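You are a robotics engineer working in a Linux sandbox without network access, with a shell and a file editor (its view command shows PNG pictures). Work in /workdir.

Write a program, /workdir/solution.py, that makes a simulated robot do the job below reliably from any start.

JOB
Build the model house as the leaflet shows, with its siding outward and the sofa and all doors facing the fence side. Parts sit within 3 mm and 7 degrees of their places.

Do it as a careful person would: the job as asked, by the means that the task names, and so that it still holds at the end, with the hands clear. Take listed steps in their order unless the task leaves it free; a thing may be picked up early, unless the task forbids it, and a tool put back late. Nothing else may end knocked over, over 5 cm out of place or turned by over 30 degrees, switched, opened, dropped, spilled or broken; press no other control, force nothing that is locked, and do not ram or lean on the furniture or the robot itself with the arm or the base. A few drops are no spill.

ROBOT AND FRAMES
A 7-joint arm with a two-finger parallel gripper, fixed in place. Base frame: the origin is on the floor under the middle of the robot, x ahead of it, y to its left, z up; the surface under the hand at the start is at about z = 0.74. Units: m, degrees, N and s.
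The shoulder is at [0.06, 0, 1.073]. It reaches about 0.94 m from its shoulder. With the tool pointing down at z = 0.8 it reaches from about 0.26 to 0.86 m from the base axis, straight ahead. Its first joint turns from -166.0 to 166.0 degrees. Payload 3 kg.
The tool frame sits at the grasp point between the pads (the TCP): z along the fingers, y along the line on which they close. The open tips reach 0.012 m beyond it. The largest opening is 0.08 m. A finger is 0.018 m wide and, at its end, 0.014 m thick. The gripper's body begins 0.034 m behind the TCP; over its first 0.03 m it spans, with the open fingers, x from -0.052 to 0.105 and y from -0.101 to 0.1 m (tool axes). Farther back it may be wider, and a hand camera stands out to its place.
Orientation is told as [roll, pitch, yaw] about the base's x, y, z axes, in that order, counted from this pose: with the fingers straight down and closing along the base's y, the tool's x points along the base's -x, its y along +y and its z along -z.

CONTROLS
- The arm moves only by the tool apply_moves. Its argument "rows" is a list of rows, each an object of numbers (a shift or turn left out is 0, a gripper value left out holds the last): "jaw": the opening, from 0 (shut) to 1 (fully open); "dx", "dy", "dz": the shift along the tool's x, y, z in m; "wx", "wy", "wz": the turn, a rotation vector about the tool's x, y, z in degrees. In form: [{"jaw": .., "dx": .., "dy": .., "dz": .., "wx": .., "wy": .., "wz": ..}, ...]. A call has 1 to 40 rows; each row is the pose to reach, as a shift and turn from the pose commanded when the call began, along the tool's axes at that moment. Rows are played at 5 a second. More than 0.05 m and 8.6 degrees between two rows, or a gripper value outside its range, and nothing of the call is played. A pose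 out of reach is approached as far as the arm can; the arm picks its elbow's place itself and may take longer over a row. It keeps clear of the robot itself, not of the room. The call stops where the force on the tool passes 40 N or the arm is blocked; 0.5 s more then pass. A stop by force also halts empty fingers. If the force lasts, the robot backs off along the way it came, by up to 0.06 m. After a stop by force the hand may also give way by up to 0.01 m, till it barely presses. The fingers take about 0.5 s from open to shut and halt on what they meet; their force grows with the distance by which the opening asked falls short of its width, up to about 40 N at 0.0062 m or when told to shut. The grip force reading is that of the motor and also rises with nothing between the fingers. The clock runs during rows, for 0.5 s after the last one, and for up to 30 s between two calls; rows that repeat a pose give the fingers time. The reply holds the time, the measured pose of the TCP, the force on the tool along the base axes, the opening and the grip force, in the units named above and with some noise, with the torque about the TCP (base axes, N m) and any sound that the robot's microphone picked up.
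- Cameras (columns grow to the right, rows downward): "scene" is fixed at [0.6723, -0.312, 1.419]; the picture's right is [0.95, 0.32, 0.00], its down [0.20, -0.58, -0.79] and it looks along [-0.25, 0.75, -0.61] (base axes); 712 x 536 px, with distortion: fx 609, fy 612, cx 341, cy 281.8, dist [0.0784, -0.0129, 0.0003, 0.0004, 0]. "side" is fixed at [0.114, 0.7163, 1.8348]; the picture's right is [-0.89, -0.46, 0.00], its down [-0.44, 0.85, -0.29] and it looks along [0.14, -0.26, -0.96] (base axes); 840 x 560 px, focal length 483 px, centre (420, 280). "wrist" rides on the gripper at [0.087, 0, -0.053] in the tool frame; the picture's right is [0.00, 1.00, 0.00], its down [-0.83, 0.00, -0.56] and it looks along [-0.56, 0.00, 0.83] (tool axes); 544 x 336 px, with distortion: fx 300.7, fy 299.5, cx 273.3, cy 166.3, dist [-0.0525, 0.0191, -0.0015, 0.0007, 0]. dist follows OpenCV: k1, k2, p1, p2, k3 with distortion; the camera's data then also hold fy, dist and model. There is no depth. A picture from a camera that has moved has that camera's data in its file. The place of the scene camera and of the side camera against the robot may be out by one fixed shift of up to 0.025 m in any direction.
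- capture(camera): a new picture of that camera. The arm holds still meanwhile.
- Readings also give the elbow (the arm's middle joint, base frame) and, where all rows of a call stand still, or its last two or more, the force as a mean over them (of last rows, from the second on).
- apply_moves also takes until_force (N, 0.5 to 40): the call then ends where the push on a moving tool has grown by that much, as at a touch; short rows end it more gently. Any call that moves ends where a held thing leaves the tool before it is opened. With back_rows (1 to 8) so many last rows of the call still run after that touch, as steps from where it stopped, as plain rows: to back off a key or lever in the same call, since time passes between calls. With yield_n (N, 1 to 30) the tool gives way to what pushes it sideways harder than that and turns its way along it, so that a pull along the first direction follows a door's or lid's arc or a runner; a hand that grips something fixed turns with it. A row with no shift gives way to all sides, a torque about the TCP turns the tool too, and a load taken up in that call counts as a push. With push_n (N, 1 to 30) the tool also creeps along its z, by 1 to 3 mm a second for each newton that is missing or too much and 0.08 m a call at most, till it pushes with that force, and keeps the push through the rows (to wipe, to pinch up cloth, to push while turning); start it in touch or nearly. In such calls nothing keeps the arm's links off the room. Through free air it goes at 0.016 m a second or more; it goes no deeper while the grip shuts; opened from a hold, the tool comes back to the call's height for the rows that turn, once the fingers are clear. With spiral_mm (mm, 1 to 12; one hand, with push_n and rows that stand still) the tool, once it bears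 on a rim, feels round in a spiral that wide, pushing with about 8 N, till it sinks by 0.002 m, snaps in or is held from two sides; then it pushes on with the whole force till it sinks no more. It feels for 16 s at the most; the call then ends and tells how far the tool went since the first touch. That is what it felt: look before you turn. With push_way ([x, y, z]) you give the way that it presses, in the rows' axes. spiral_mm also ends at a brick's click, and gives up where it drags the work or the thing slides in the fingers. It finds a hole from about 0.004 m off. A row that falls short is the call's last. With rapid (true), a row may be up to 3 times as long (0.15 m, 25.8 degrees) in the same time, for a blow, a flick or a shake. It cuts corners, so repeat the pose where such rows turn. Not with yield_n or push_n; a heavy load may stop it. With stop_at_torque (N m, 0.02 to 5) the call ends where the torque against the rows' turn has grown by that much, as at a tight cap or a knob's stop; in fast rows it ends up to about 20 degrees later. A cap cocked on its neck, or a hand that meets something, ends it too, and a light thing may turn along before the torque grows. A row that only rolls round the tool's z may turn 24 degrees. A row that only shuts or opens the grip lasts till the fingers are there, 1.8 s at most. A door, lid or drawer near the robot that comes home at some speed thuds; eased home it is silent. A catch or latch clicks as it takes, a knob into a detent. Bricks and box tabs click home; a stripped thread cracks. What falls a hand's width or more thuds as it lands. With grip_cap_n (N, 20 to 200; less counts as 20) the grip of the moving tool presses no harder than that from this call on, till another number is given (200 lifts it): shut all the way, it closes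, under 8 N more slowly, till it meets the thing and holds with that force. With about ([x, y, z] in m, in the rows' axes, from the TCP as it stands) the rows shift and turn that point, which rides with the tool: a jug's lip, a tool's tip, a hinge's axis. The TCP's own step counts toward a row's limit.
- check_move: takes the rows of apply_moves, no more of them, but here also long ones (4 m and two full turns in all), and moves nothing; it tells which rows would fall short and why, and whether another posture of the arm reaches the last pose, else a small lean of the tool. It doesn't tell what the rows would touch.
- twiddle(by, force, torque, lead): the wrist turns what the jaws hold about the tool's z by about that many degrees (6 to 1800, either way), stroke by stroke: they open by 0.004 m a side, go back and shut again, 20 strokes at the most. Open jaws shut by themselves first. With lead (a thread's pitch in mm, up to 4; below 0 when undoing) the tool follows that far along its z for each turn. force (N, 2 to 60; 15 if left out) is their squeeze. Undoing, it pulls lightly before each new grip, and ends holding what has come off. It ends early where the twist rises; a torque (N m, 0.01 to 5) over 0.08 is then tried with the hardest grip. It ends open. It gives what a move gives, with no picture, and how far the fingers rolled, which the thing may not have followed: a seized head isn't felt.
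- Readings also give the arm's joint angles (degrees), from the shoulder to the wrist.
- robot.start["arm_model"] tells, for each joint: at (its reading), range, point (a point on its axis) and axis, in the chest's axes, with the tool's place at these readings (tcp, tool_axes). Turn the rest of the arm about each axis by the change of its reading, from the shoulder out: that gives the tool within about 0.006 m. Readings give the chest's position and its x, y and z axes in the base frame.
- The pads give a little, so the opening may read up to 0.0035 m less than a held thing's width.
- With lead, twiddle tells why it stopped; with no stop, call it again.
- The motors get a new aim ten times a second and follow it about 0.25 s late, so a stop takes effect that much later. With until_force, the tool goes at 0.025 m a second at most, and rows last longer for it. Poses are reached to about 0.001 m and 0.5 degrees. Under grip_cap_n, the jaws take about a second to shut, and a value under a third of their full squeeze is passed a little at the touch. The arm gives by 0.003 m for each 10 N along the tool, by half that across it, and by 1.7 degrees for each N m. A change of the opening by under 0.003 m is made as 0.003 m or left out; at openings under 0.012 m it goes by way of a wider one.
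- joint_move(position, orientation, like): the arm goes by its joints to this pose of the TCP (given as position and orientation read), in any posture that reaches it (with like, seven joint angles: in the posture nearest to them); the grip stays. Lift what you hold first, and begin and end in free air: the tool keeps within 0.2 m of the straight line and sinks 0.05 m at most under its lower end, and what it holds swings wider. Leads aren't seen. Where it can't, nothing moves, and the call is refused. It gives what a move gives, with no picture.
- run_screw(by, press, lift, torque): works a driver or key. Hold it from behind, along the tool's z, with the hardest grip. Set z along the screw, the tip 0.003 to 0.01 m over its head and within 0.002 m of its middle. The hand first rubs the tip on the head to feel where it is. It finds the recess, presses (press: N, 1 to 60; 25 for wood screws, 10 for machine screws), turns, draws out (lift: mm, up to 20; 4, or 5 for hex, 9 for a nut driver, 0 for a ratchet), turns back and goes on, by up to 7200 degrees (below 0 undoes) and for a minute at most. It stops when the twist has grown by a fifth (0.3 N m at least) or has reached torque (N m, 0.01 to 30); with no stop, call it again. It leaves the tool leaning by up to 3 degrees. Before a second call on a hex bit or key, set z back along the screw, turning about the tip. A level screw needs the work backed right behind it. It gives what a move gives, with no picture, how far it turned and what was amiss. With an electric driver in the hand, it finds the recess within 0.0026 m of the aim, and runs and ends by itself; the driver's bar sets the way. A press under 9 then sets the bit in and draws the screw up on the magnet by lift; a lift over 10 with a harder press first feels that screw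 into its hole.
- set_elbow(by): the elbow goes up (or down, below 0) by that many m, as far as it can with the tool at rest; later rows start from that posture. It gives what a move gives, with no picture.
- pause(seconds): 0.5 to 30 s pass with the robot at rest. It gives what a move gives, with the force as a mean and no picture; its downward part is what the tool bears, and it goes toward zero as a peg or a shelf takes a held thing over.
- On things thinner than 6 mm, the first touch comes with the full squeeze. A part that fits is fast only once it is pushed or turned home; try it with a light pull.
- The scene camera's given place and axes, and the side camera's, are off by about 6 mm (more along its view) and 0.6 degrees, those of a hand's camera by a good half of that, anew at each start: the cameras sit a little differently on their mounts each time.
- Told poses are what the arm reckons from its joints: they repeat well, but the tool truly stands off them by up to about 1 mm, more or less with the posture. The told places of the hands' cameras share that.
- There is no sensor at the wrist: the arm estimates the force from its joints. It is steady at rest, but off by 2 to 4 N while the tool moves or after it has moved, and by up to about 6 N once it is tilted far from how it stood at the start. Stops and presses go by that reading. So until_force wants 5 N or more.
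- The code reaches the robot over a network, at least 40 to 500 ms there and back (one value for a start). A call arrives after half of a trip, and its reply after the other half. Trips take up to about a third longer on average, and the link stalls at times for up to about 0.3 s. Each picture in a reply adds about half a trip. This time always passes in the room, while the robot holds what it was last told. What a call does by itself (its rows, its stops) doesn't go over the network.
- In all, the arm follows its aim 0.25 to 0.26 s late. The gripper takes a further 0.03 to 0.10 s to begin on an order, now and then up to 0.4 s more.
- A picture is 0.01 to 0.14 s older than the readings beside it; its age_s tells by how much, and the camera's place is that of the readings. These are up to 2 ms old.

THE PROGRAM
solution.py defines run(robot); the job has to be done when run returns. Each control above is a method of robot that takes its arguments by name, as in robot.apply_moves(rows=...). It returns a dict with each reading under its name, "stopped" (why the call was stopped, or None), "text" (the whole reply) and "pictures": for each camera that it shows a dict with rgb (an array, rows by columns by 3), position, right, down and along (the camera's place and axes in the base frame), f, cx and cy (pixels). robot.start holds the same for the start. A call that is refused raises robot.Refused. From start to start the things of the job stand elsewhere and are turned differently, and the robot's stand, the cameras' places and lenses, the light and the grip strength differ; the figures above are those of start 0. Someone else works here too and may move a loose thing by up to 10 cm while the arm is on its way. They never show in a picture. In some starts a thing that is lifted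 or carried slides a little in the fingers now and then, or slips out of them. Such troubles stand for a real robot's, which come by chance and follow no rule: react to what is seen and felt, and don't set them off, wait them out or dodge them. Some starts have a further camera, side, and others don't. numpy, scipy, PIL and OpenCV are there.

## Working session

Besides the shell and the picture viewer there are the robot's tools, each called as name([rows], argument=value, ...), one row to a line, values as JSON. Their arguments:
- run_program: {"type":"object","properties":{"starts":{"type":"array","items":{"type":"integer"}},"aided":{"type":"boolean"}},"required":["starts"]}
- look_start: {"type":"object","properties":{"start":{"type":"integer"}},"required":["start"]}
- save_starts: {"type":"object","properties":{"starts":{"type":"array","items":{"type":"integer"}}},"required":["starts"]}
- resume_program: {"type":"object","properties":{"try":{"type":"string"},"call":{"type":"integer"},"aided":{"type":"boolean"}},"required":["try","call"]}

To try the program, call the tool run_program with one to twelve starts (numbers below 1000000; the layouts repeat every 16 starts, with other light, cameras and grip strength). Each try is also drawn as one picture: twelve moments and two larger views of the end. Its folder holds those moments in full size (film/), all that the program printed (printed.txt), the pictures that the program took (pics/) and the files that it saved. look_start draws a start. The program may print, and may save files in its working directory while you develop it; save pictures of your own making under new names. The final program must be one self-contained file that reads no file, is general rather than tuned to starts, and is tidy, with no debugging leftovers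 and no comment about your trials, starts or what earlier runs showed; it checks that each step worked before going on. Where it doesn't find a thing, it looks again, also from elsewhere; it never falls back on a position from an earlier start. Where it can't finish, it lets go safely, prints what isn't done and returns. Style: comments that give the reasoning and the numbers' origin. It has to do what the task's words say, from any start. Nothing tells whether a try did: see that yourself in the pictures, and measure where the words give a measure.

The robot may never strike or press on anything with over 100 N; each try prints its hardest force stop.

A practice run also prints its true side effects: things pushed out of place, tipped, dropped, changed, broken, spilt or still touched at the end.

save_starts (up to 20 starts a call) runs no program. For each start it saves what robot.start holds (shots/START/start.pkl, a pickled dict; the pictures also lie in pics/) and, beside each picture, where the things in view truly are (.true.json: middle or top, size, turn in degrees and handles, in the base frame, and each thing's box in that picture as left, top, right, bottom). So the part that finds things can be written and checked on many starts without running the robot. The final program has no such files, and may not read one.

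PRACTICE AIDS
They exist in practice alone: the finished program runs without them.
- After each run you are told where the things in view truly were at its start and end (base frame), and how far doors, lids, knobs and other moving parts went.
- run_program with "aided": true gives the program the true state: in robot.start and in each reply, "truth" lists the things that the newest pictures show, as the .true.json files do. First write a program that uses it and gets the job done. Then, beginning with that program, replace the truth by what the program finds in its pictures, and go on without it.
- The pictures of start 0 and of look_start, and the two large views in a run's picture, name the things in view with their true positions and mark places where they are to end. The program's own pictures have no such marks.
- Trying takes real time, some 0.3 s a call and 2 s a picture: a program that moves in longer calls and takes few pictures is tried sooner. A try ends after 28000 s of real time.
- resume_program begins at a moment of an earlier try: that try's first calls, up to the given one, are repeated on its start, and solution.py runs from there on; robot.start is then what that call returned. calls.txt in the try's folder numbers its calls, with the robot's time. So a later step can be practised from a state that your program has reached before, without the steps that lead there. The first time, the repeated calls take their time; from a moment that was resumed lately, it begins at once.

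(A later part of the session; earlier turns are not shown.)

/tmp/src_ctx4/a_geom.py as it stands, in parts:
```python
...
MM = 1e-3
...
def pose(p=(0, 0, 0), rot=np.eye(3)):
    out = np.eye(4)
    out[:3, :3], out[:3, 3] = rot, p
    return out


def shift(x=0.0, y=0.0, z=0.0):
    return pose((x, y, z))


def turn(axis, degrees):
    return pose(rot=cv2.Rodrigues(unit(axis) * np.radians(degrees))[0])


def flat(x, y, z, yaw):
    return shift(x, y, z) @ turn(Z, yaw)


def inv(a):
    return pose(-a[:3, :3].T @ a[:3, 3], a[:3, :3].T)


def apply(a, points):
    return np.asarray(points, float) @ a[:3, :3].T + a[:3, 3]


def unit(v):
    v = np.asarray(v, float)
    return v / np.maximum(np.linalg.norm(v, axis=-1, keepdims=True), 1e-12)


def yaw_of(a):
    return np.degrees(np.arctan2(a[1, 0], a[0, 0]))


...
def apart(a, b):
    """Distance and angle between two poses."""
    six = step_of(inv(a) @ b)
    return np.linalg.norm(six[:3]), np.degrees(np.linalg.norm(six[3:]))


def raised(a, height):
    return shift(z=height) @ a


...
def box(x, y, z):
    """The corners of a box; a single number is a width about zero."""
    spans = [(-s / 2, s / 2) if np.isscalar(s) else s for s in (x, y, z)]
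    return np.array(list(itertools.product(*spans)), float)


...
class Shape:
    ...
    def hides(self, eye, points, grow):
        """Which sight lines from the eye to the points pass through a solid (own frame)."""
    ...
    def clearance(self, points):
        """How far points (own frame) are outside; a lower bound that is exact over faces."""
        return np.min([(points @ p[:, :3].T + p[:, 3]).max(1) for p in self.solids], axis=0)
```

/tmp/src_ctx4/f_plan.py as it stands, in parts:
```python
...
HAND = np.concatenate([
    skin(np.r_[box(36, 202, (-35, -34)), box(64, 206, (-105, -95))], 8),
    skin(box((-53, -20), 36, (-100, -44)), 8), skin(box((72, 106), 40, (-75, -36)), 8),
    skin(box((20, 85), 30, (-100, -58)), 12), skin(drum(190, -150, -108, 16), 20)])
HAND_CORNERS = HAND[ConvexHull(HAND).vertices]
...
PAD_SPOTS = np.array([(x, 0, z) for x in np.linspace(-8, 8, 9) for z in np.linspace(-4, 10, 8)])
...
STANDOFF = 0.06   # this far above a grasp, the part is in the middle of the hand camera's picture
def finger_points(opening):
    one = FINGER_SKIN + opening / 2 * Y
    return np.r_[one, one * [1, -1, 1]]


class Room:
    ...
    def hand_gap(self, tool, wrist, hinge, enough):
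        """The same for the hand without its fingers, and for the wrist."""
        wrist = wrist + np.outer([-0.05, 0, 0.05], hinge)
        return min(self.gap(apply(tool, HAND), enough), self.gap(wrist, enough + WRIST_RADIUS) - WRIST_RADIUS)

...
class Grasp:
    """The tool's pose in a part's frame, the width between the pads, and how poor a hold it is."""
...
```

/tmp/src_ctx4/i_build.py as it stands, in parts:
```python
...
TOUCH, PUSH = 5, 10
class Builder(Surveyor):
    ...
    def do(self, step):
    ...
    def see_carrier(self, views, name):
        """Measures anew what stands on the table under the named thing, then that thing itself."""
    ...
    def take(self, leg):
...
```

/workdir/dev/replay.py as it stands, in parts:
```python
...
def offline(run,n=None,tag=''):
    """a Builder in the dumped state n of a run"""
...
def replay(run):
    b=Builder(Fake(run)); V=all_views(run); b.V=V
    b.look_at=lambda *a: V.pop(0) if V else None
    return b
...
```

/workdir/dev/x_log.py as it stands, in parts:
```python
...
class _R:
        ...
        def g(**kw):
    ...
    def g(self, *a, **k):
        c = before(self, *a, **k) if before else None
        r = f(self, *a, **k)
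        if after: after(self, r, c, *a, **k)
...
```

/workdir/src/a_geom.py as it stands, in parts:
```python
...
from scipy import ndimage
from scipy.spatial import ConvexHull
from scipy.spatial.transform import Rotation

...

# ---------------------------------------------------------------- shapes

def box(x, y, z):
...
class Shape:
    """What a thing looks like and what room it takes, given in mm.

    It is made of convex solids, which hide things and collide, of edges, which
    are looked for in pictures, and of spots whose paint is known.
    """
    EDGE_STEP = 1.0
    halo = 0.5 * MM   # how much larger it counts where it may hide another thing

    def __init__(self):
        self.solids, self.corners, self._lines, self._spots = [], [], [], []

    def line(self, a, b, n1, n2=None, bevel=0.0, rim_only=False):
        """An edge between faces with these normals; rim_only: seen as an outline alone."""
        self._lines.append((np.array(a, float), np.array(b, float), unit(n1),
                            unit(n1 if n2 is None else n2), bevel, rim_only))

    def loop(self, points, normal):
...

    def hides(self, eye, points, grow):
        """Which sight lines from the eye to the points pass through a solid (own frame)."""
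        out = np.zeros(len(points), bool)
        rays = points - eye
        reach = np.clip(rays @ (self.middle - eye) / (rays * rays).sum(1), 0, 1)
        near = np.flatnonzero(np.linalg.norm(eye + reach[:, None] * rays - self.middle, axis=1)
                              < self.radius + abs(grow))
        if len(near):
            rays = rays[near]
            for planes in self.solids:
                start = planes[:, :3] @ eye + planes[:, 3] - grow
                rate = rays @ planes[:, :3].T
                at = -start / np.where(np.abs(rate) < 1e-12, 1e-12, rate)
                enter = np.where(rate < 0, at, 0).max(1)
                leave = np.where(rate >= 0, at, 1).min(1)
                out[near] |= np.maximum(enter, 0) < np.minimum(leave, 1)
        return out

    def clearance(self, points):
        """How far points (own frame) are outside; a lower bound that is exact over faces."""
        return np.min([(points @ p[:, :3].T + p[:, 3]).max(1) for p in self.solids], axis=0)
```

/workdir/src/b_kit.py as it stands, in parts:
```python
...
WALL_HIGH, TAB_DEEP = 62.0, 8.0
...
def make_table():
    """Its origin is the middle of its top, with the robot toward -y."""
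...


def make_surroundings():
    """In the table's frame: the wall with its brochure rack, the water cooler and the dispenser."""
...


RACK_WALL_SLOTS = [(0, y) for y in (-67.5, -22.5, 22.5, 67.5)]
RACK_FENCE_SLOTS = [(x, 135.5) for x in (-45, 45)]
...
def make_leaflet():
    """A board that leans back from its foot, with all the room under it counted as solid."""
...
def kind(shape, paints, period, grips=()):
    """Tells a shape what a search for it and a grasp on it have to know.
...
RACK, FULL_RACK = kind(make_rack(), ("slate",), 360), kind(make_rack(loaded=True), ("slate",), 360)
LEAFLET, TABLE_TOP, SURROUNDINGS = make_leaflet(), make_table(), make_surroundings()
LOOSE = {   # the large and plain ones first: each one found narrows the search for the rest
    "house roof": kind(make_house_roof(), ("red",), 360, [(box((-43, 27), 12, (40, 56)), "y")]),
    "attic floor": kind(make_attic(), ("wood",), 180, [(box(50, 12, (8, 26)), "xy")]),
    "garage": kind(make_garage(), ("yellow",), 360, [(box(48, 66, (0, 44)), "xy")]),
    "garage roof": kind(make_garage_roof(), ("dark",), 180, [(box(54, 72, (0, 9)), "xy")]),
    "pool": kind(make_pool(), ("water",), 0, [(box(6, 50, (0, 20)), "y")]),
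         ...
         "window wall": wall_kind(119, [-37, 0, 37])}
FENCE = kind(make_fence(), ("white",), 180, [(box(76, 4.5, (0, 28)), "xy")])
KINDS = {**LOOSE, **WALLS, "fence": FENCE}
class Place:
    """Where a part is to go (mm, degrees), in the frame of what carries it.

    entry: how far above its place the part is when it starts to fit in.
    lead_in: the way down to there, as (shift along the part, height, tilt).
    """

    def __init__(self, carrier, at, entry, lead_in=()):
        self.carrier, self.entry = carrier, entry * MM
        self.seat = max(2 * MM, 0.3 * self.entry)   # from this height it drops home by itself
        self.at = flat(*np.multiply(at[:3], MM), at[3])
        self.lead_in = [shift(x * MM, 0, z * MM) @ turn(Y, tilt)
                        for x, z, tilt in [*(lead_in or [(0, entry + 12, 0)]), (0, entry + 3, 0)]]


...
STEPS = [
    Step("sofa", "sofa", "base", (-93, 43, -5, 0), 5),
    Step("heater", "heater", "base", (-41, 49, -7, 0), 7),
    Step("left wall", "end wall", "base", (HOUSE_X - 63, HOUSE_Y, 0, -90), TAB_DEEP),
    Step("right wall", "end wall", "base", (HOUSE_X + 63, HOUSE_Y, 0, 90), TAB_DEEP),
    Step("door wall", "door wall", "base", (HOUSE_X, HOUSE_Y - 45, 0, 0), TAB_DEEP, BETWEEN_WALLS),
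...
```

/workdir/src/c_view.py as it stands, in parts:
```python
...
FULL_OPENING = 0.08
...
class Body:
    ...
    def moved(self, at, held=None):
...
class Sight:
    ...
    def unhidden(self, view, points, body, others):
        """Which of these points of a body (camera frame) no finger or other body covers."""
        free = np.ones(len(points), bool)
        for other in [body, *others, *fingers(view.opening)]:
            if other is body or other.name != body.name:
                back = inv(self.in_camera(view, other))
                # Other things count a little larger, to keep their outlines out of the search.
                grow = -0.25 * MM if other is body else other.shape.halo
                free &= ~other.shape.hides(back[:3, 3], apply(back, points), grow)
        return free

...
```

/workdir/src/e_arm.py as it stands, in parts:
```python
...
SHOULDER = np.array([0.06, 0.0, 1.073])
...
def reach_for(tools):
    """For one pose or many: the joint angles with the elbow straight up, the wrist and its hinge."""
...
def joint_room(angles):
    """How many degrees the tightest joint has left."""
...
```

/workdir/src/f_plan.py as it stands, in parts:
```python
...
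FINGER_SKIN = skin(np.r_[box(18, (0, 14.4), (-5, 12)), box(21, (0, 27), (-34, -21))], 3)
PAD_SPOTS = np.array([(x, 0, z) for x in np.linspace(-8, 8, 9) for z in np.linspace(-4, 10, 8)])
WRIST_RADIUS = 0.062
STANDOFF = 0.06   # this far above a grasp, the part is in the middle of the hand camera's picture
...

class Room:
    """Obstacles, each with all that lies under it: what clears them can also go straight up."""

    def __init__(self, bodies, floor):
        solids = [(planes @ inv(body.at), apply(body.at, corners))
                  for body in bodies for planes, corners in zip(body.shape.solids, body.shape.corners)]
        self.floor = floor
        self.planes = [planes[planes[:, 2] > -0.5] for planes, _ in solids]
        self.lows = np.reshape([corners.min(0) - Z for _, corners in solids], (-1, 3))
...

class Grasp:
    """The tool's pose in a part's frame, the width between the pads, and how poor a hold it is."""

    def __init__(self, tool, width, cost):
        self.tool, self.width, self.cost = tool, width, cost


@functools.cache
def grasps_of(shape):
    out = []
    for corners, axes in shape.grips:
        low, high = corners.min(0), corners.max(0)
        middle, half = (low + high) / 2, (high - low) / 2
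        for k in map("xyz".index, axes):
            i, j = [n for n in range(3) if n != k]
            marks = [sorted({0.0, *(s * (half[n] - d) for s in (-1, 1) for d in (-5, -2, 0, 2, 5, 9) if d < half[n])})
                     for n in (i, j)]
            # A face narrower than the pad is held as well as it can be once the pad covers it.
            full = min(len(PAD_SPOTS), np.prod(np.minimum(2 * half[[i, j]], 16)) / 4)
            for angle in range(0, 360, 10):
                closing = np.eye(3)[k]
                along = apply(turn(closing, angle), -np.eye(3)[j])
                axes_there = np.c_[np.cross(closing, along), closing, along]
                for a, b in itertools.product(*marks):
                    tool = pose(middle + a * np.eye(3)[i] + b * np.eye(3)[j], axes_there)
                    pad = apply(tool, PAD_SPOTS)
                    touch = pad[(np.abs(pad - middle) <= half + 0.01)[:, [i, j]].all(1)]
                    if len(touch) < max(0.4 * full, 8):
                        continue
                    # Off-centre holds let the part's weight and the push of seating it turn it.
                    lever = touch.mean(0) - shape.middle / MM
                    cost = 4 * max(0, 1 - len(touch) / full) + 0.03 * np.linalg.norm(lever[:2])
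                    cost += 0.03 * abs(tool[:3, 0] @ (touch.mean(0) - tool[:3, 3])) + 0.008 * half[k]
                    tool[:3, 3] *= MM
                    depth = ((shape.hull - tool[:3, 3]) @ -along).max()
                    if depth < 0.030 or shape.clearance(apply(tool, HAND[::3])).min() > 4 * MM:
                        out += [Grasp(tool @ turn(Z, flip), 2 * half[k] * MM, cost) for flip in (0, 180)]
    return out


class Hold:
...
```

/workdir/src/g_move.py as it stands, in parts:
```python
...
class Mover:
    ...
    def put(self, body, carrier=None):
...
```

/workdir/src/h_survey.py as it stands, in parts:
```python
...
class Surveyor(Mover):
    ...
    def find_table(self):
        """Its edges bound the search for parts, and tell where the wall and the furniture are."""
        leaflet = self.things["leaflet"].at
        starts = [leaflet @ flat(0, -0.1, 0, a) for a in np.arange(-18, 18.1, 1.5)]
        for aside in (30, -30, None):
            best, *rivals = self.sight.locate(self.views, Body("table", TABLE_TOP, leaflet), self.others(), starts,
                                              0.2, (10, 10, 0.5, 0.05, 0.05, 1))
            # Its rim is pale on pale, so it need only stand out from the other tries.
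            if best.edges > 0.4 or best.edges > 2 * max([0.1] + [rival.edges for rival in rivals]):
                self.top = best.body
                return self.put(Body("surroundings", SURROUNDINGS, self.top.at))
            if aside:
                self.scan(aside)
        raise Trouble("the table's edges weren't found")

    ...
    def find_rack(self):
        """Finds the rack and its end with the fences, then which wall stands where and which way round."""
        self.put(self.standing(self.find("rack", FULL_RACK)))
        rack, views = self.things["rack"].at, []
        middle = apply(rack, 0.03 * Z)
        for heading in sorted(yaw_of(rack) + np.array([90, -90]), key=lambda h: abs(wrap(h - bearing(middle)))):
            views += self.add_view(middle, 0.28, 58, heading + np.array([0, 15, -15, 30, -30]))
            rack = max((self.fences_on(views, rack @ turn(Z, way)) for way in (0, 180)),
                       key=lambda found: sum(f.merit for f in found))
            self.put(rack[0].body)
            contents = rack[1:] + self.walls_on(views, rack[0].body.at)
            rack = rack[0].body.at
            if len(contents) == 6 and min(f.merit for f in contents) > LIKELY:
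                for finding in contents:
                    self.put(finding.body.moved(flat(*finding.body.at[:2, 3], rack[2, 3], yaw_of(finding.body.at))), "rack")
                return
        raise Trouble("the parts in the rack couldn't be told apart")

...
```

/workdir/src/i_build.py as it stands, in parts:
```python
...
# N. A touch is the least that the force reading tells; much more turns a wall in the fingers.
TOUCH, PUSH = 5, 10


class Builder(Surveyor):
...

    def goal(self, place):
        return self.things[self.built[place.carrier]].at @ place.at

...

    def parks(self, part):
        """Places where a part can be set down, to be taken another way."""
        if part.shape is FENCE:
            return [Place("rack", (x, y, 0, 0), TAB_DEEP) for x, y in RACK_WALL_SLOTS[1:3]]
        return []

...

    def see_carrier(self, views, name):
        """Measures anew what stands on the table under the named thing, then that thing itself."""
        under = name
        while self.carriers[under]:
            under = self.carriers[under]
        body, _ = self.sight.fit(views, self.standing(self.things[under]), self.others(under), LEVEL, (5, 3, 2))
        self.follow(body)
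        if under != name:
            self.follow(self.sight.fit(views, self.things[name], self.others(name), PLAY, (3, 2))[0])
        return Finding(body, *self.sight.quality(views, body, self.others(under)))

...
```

```bash
cd /workdir; cat > /tmp/e.py <<'E'
from dev.ed import *
A='src/a_geom.py'
sub(A,'''from scipy.spatial import ConvexHull
''','''from scipy.sparse.csgraph import dijkstra
from scipy.spatial import ConvexHull, cKDTree
''')
sub(A,'''    halo = 0.5 * MM   # how much larger it counts where it may hide another thing
''','''    halo = 0.5 * MM   # how much larger it counts where it may hide another thing
    paints = ()       # none for a thing whose paint isn't known all over
''')
cut(A,'    def hides(','    def clearance(','''    def first_hit(self, eye, points, grow=0.0):
        """What share of each sight line from the eye to a point is free of the solids (own frame)."""
        share, rays = np.ones(len(points)), points - eye
        reach = np.clip(rays @ (self.middle - eye) / (rays * rays).sum(1), 0, 1)
        near = np.flatnonzero(np.linalg.norm(eye + reach[:, None] * rays - self.middle, axis=1)
                              < self.radius + abs(grow))
        for planes in self.solids if len(near) else ():
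            start = planes[:, :3] @ eye + planes[:, 3] - grow
            rate = rays[near] @ planes[:, :3].T
            at = -start / np.where(np.abs(rate) < 1e-12, 1e-12, rate)
            enter = np.maximum(np.where(rate < 0, at, 0).max(1), 0)
            leave = np.where(rate >= 0, at, 1).min(1)
            share[near] = np.minimum(share[near], np.where(enter < leave, enter, 1))
        return share

''')
sub(A,'''# ---------------------------------------------------------------- shapes
''','''# The six ways in which a box can lie, and all 24 in which it can stand square to the axes.
SIDES_UP = [np.eye(4), turn(X, 90), turn(X, -90), turn(Y, 90), turn(Y, -90), turn(X, 180)]
SQUARE_TURNS = np.array([(turn(Z, a) @ side)[:3, :3] for side in SIDES_UP for a in range(0, 360, 90)])


# ---------------------------------------------------------------- shapes
''')
sub('src/c_view.py','''free &= ~other.shape.hides(back[:3, 3], apply(back, points), grow)''','''free &= other.shape.first_hit(back[:3, 3], apply(back, points), grow) == 1''')

K='src/b_kit.py'
sub(K,'''    entry: how far above its place the part is when it starts to fit in.
    lead_in: the way down to there, as (shift along the part, height, tilt).
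    """

    def __init__(self, carrier, at, entry, lead_in=()):
        self.carrier, self.entry = carrier, entry * MM
''','''    entry: how far above its place the part is when it starts to fit in.
    lead_in: the way down to there, as (shift along the part, height, tilt).
    rest: its pose at that spot, if it isn't upright; cost: how unwelcome it is as a stop on the way.
    """

    def __init__(self, carrier, at, entry, lead_in=(), rest=np.eye(4), cost=1.5):
        self.carrier, self.entry, self.rest, self.cost = carrier, entry * MM, rest, cost
''')
sub(K,'''[(box(76, 4.5, (0, 28)), "xy")])''','''[(box(76, 4.5, (0, 28)), "xy"), (box(50, 4.5, (-TAB_DEEP, 28)), "z")])''')
sub(K,'LEAFLET, TABLE_TOP, SURROUNDINGS = make_leaflet(), make_table(), make_surroundings()','''TABLE_TOP = kind(make_table(), ("table",), 360)
LEAFLET, SURROUNDINGS = make_leaflet(), make_surroundings()''')

F='src/f_plan.py'
cut(F,'PAD_SPOTS =','WRIST_RADIUS','''PAD_SPOTS = np.array([(x, 0, z) for x in np.arange(-7.5, 8) for z in range(-4, 12)])   # one for each square mm
''')
sub(F,'''class Room:''','''def backed(tool, distance=0.025):
    """The tool drawn back from a grasp: as straight up as its pads can slide along the part."""
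    return pose(distance * unit(Z - tool[2, 1] * tool[:3, 1])) @ tool


class Room:''')
cut(F,'class Grasp:',None,'''class Grasp:
    """The tool's pose in a part's frame, the width between the pads, the area (square mm)
    that a pad covers, and how poor a hold it is."""

    def __init__(self, tool, width, area, cost):
        self.tool, self.width, self.area, self.cost = tool, width, area, cost


def grasps_across(shape, corners, k):
    """The grasps that close along one axis of a box, every 10 degrees round that axis (in mm)."""
    low, high = corners.min(0), corners.max(0)
    middle, half, closing = (low + high) / 2, (high - low) / 2, np.eye(3)[k]
    face = [n for n in range(3) if n != k]
    # A face narrower than the pad is held as well as it can be once the pad covers it.
    full = np.prod(np.minimum(2 * half[face], 16))
    for angle in range(0, 360, 10):
        along = apply(turn(closing, angle), -np.eye(3)[face[1]])
        axes = np.c_[np.cross(closing, along), closing, along]
        marks, deepest = [[middle[n]] for n in range(3)], np.full(3, np.nan)
        for n in face:
            marks[n] += [middle[n] + s * (half[n] - d) for s in (-1, 1) for d in (-5, -2, 0, 2, 5, 9) if d < half[n]]
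            if abs(along[n]) > 0.6 and half[n] < 6:
                # A part that lies flat is taken with the fingertips 1.4 mm off what it lies on.
                floor = (shape.high if along[n] > 0 else shape.low)[n] / MM
                deepest[n] = floor - np.sign(along[n]) * (np.abs(axes[n]) @ (9, 0, 12) + 1.4)
                marks[n] += [deepest[n], deepest[n] - np.sign(along[n])]
        for point in itertools.product(*marks):
            pad = PAD_SPOTS @ axes.T + point
            on = (np.abs(pad - middle) <= half + 0.01).all(1)
            if on.sum() < (8 if (point == deepest).any() else 0.4 * full):
                continue
            # A narrow face under the pads' back edge alone gets wedged there.
            if PAD_SPOTS[on, 2].max() < 9:
                continue
            # Off-centre holds let the part's weight and the push of seating it turn it.
            lever = pad[on].mean(0) - shape.middle / MM
            cost = (4 * max(0, 1 - on.sum() / full) + 20 / on.sum() + 0.03 * np.linalg.norm(lever[:2])
                    + 0.03 * abs(PAD_SPOTS[on, 0].mean()) + 0.008 * half[k])
            yield pose(np.multiply(point, MM), axes), 2 * half[k] * MM, on.sum(), cost


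@functools.cache
def grasps_of(shape):
    out = []
    for corners, axes in shape.grips:
        for tool, *rest in itertools.chain(*(grasps_across(shape, corners, "xyz".index(axis)) for axis in axes)):
            behind = ((tool[:3, 3] - shape.hull) @ tool[:3, 2]).max()
            if behind < 0.030 or shape.clearance(apply(tool, HAND[::3])).min() > 4 * MM:
                out += [Grasp(tool @ turn(Z, flip), *rest) for flip in (0, 180)]
    return out, np.array([g.tool for g in out]), np.array([g.cost for g in out])


@functools.cache
def rests_of(shape):
    """The poses in which a part can be left over a spot of the table, and how unwelcome each is.

    A squat part may also be let go with a lean, from which it falls upright.
    """
    def lying(rot):
        points = apply(rot, shape.hull - shape.middle)
        return shift(z=-points[:, 2].min()) @ rot @ pose(-shape.middle)

    out = []
    for side in SIDES_UP:
        points = apply(lying(side), shape.hull)
        foot = points[points[:, 2] < 1 * MM, :2]
        margin = min(foot.max(0).min(), -foot.min(0).max())
        tipping = np.degrees(np.arctan2(margin, apply(lying(side), shape.middle)[2]))
        if tipping > 2.5:
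            out.append((lying(side), 1.5 + 10 / tipping))
        for axis, lean in itertools.product((X, Y), (-20, -10, 10, 20)) if side is SIDES_UP[0] else ():
            if tipping > abs(lean) + 5:
                out.append((lying(turn(axis, lean)), 1.5 + 10 / (tipping - abs(lean)) + abs(lean) / 10))
    return out


class Hold:
    """A way to have a grasp on a part that lies somewhere: in which of its like poses, and how wide."""

    def __init__(self, like, opening, cost):
        self.like, self.opening, self.cost = like, opening, cost


class Leg:
    """One carry: from a start to an end, with one grasp."""

    def __init__(self, start, end, index):
        self.start, self.index, self.grasp = start.body, index, start.grasps[index]
        self.take, self.leave = start.hold(index, True), end.hold(index, False)
        self.cost = self.grasp.cost + self.take.cost + self.leave.cost


class Stand:
    """All grasps on a part in one pose, for leaving it and for taking it.

    Their costs start as cheap lower bounds, and are made true on demand.
    """

    def __init__(self, body, room):
        self.body, self.room, self.judged = body, room, {}
        self.grasps, tools, self.grasp_costs = grasps_of(body.shape)
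        tools = body.at @ np.array(body.shape.likes)[:, None] @ tools
        lean = np.degrees(np.arccos(np.clip(-tools[..., 2, 2], -1, 1)))
        fair = lean < 82
        tools, lean = tools[fair], lean[fair]
        hand = (tools[:, 2, :3] @ HAND_CORNERS.T).min(1) + tools[:, 2, 3] - room.floor
        tips = tools[:, 2, 3] - np.abs(tools[:, 2, :3]) @ (9 * MM, 0, 12 * MM) - room.floor
        clear = (hand > 4 * MM) & (tips > 1 * MM)
        fair[fair], tools, lean = clear, tools[clear], lean[clear]
        angles = reach_for(tools)[0]
        joints = np.minimum(joint_room(angles), joint_room(reach_for(raised(tools, 1.5 * STANDOFF))[0]))
        self.strain = np.full(fair.shape, np.inf, np.float32)
        self.strain[fair] = np.where(joints > 3, lean / 30 + (lean / 40) ** 2 + 0.002 * np.abs(angles[:, 6])
                                     + np.maximum(0, 20 / np.maximum(joints, 3) - 1) / 2, np.inf)
        cramp = np.zeros(fair.shape, np.float32)
        cramp[fair] = np.maximum(0, 15 * MM / hand[clear] - 1) + np.maximum(0, 5 * MM / tips[clear] - 2)
        self.bounds = self.strain + cramp
        self.costs = {taking: self.bounds.min(0) for taking in (False, True)}

    def judge(self, k, index, taking):
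        grasp, shape = self.grasps[index], self.body.shape
        at = self.body.at @ shape.likes[k]
        tool = at @ grasp.tool
        ends = [tool, backed(tool)] if abs(tool[2, 1]) > 0.1 else [tool]
        hand = best = None
        for spare in (7 * MM, 4 * MM, 2 * MM) if taking else (3 * MM, 2 * MM):
            # Openings under 12 mm are made by way of a wider one.
            opening = float(np.clip(grasp.width + 2 * spare, 12.5 * MM, FULL_OPENING))
            points = finger_points(opening)
            gap = min(self.room.gap(apply(end, points), 2.5 * MM) for end in ends)
            if gap > 1 * MM:
                hand = hand or min(self.room.hand_gap(end, *reach_for(end)[1:], 15 * MM) for end in ends)
                if hand < 4 * MM:
                    return None
                # The fingers must also get past the part itself on their way down or up.
                way = [tool, backed(tool, 0.008), backed(tool), raised(backed(tool), 0.02)]
                own = shape.clearance(apply(inv(at), np.concatenate([apply(p, points) for p in way]))).min()
                cost = 5 * MM / gap - 2 + max(0, (5 if taking else 3) * MM / max(own, 1e-6) - 1)
                if own > 0.9 * MM and (best is None or cost < best[0]):
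                    best = cost, opening
                if cost < 0.01:
                    break
        return best and Hold(shape.likes[k], best[1], best[0] + self.strain[k, index] + 15 * MM / hand - 1)

    def hold(self, index, taking):
        """The best Hold for one grasp, or None."""
        if (index, taking) not in self.judged:
            best = None
            for k in np.argsort(self.bounds[:, index]):
                if self.bounds[k, index] >= (best.cost - 0.05 if best else np.inf):
                    break
                hold = self.judge(k, index, taking)
                if hold and (best is None or hold.cost < best.cost):
                    best = hold
            self.judged[index, taking] = best
            self.costs[taking][index] = best.cost if best else np.inf
        return self.judged[index, taking]

    def bounds_to(self, end):
        return self.grasp_costs + self.costs[True] + end.costs[False]

    def carry_to(self, end, start_first=False):
        """The cheapest Leg to another Stand, or None. The more cramped one is best judged first."""
        bounds, best = self.bounds_to(end), None
        ends = [(self, True), (end, False)][::1 if start_first else -1]
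        for tried, index in enumerate(np.argsort(bounds)):
            # The longer the search has lasted, the less a small gain is worth.
            if bounds[index] >= (best.cost - 0.1 - 0.004 * tried if best else np.inf):
                break
            if all(stand.hold(index, taking) for stand, taking in ends):
                best = min(filter(None, (best, Leg(self, end, index))), key=lambda leg: leg.cost)
        return best


def cheapest_way(stands, tolls):
    """From the first Stand to the second, by way of any others: (cost, first Leg, where that ends).

    The shortest way by lower bounds is made true leg by leg, till it holds.
    """
    legs, count = {}, len(stands)
    weights = np.array([[a.bounds_to(b).min() for b in stands] for a in stands])
    while True:
        costs, before = dijkstra(np.where(np.isfinite(weights), weights + tolls, 0), indices=0,
                                 return_predecessors=True)
        if np.isinf(costs[1]):
            return None
        way = [1]
        while way[0] != 0:
            way.insert(0, before[way[0]])
        untried = [pair for pair in zip(way, way[1:]) if pair not in legs]
        if not untried:
            return costs[1], legs[0, way[1]], way[1]
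        a, b = untried[0] if untried[0][0] == 0 else untried[-1]
        legs[a, b] = stands[a].carry_to(stands[b], start_first=a == 0)
        for i, j in [(a, k) for k in range(count)] + [(k, b) for k in range(count)]:
            if (i, j) not in legs:
                weights[i, j] = stands[i].bounds_to(stands[j]).min()
        weights[a, b] = legs[a, b].cost if legs[a, b] else np.inf
''')
B='src/i_build.py'
cut(B,'    def goal(self','    def do(','''    def spot(self, place):
        """The level frame of a Place."""
        return (self.things[self.built[place.carrier]] if place.carrier else self.top).at @ place.at

    def goal(self, place):
        return self.spot(place) @ place.rest

''')
cut(B,'    def parks(','    def see_carrier(','''    def free_spots(self, room, count=3):
        """The roomiest spots of the table within easy reach, well apart (mm, in its frame)."""
        spots = np.array([(x, y, 0) for x in range(-500, 501, 25) for y in range(-270, 151, 25)], float)
        points = apply(self.top.at, spots * MM)
        reach = np.linalg.norm((points - SHOULDER)[:, :2], axis=1)
        merit = np.array([room.gap(point[None], 0.15) for point in points]) - 0.25 * np.abs(reach - 0.5)
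        for _ in range(count):
            best = spots[merit.argmax()]
            merit[np.linalg.norm(spots - best, axis=1) < 120] = -np.inf
            yield best

    def parks(self, part):
        """Places where a part can be set down, to be taken another way."""
        long = (part.shape.high - part.shape.low)[0]
        out = [slot for slot, room in self.slots if part.shape not in LOOSE.values() and long <= room
               and all(apart(self.goal(slot), body.at)[0] > 0.01 for body in self.things.values())]
        for spot, (rest, cost) in itertools.product(self.free_spots(self.room(part.name, -1)), rests_of(part.shape)):
            upright = rest[2, 2] > 0.999
            yaws = range(0, max(part.shape.period, 1) if upright else 360, 45)
            out += [Place(None, (*spot, yaw), 0, rest=rest, cost=cost) for yaw in yaws]
        return out

    def route(self, part, home):
        """The cheapest way home as (cost, first Leg, the Place where that ends), or None."""
        room = self.room(part.name)
        stands = [Stand(part, room), Stand(part.moved(self.goal(home)), room)]
        leg = stands[0].carry_to(stands[1])
        if leg and leg.cost < EASY:
            return leg.cost, leg, home
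        parks = self.parks(part)
        stands += [Stand(part.moved(self.goal(place)), room) for place in parks]
        way = cheapest_way(stands, np.array([0, 0] + [place.cost for place in parks]))
        return way and (*way[:2], [None, home, *parks][way[2]])

''')
sub(B,'''TOUCH, PUSH = 5, 10
''','''TOUCH, PUSH = 5, 10
EASY = 5   # the cost of a carry that no detour could better by much
''')
S='src/h_survey.py'
sub(S,'''                self.top = best.body
''','''                self.top = best.body.moved(flat(*best.body.at[:2, 3], self.table, yaw_of(best.body.at)))
''')
sub(S,'''                    self.put(finding.body.moved(flat(*finding.body.at[:2, 3], rack[2, 3], yaw_of(finding.body.at))), "rack")
''','''                    at = flat(*finding.body.at[:2, 3], rack[2, 3], yaw_of(finding.body.at))
                    self.put(finding.body.moved(at), "rack")
                # Each slot takes a part that is no longer than the one it held, either way round.
                self.slots = [(Place("rack", (*slot, 0, yaw), TAB_DEEP), np.ptp(finding.body.shape.hull[:, 0]))
                              for slot, finding in zip(RACK_FENCE_SLOTS + RACK_WALL_SLOTS, contents) for yaw in (0, 180)]
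''')
E
PYTHONPATH=. python /tmp/e.py
cat >> dev/replay.py <<'E'
def fake_slots(b):
    b.slots=[(Place('rack',(*s,0,y),8),l*MM) for s,l in zip(RACK_FENCE_SLOTS+RACK_WALL_SLOTS,(76,76,119,96,96,119)) for y in (0,180)]
def find_state(run,tag): return int(os.path.basename(sorted(glob.glob(f'/workdir/runs/{run}/st/*{tag}*.pkl'))[0])[:3])
def leg_text(b,r):
    if not r: return 'NO WAY'
    c,leg,place=r; g=leg.grasp; T=[a@h.like@g.tool for a,h in ((leg.start.at,leg.take),(b.goal(place),leg.leave))]
    return 'total %.1f leg %.1f w%.0f a%d at %s lean %.0f/%.0f -> %s %s up %s'%(c,leg.cost,g.width/MM,g.area,np.round(g.tool[:3,3]/MM),*[np.degrees(np.arccos(-t[2,2]*0.99999))*(1 if t[2,0]>0 else -1) for t in T],place.carrier,np.round(place.at[:2,3]/MM),np.round(place.rest[2,:3],1))
E
cat > /tmp/p.py <<'E'
exec(open('/workdir/dev/replay.py').read())
import resource
for run in sys.argv[1:]:
    b=offline(run,find_state(run,'survey'),'survey'); fake_slots(b); print(run)
    for step in STEPS:
        t0=time.time(); parts=[x for x in b.things.values() if x.shape is step.shape and x.name not in b.built.values()]
        for k in range(4):
            rs=[r for r in (b.route(b.things[p.name],step.place) for p in parts) if r]
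            r=min(rs,key=lambda r:r[0]) if rs else None
            print('  %-12s'%step.name,leg_text(b,r),'%.1fs'%(time.time()-t0))
            if not r: break
            parts=[r[1].start]; b.put(r[1].start.moved(b.goal(r[2])),r[2].carrier and b.built[r[2].carrier])
            if r[2] is step.place: b.built[step.name]=r[1].start.name; break
print(resource.getrusage(0).ru_maxrss/1e3)
E
python /tmp/p.py 017_start3
```

```text
017_start3
  sofa         total 1.9 leg 1.9 w44 a192 at [ 0.  0. 19.] lean -0/-0 -> base [-93.  43.] up [0. 0. 1.] 0.5s
  heater       total 0.3 leg 0.3 w18 a96 at [ 0.  0. 34.] lean -0/-0 -> base [-41.  49.] up [0. 0. 1.] 0.4s
  left wall    total 0.2 leg 0.2 w6 a256 at [ 0.  0. 57.] lean -0/-0 -> base [-138.   35.] up [0. 0. 1.] 0.6s
  right wall   total 0.5 leg 0.5 w6 a256 at [ 0.  0. 57.] lean -0/-0 -> base [-12.  35.] up [0. 0. 1.] 0.0s
  door wall    total 0.3 leg 0.3 w6 a256 at [ 0.  0. 53.] lean -0/-0 -> base [-75. -10.] up [0. 0. 1.] 0.5s
  window wall  total 1.2 leg 1.2 w6 a256 at [ 0.  0. 57.] lean -0/-0 -> base [-75.  80.] up [0. 0. 1.] 0.5s
  garage       total 1.0 leg 1.0 w66 a256 at [ 0.  0. 35.] lean -0/-0 -> base [40. 45.] up [0. 0. 1.] 0.6s
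  attic floor  total 4.6 leg 4.6 w50 a122 at [ 0.  4. 26.] lean -10/-10 -> base [-75.  35.] up [0. 0. 1.] 1.0s
  garage roof  total 1.1 leg 1.1 w72 a160 at [ 0.  0. 11.] lean -0/-0 -> garage [0. 0.] up [0. 0. 1.] 0.5s
  house roof   total 1.1 leg 1.1 w12 a224 at [-8.  0. 54.] lean -0/-0 -> attic floor [0. 0.] up [0. 0. 1.] 0.3s
  pool         total 2.3 leg 2.3 w50 a72 at [ 0.  0. 20.] lean -0/-0 -> base [124.  52.] up [0. 0. 1.] 1.7s
  doghouse     total 1.0 leg 1.0 w28 a256 at [ 0.  0. 19.] lean -0/-0 -> base [124. -45.] up [0. 0. 1.] 0.6s
  chimney      total 0.7 leg 0.7 w17 a80 at [ 0.  0. 48.] lean -0/-0 -> house roof [52.  0.] up [0. 0. 1.] 0.1s
  right fence  total 5.9 leg 1.7 w4 a256 at [ 0.  0. 19.] lean -10/-10 -> rack [ 0. 22.] up [0. 0. 1.] 79.1s
  right fence  total 2.8 leg 2.8 w76 a80 at [ 0. -0. 19.] lean -0/-0 -> base [-28. -88.] up [0. 0. 1.] 82.0s
  left fence   total 16.2 leg 8.7 w76 a75 at [ 0.  4. 23.] lean 40/40 -> rack [  0. -68.] up [0. 0. 1.] 8.4s
  left fence   total 6.0 leg 6.0 w4 a236 at [-33.   0.  19.] lean 30/30 -> base [-122.  -88.] up [0. 0. 1.] 13.5s
178.7
```

```bash
cd /workdir && ls && wc -l src/*.py dev/*.py
```

```text
bak
dev
lay.py
pics
runs
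shots
solution.py
src
start0
   202 src/a_geom.py
   308 src/b_kit.py
   273 src/c_view.py
   110 src/d_find.py
   205 src/e_arm.py
   272 src/f_plan.py
    74 src/g_move.py
   220 src/h_survey.py
   215 src/i_build.py
    13 dev/build.py
    13 dev/crop.py
    24 dev/data.py
     4 dev/ed.py
    39 dev/explib.py
    72 dev/geo.py
    29 dev/hooks.py
    17 dev/mont.py
    38 dev/replay.py
    12 dev/st.py
    22 dev/x_exp1.py
    11 dev/x_exp2.py
    58 dev/x_log.py
     8 dev/x_resume.py
    24 dev/x_survey.py
  2263 total
```

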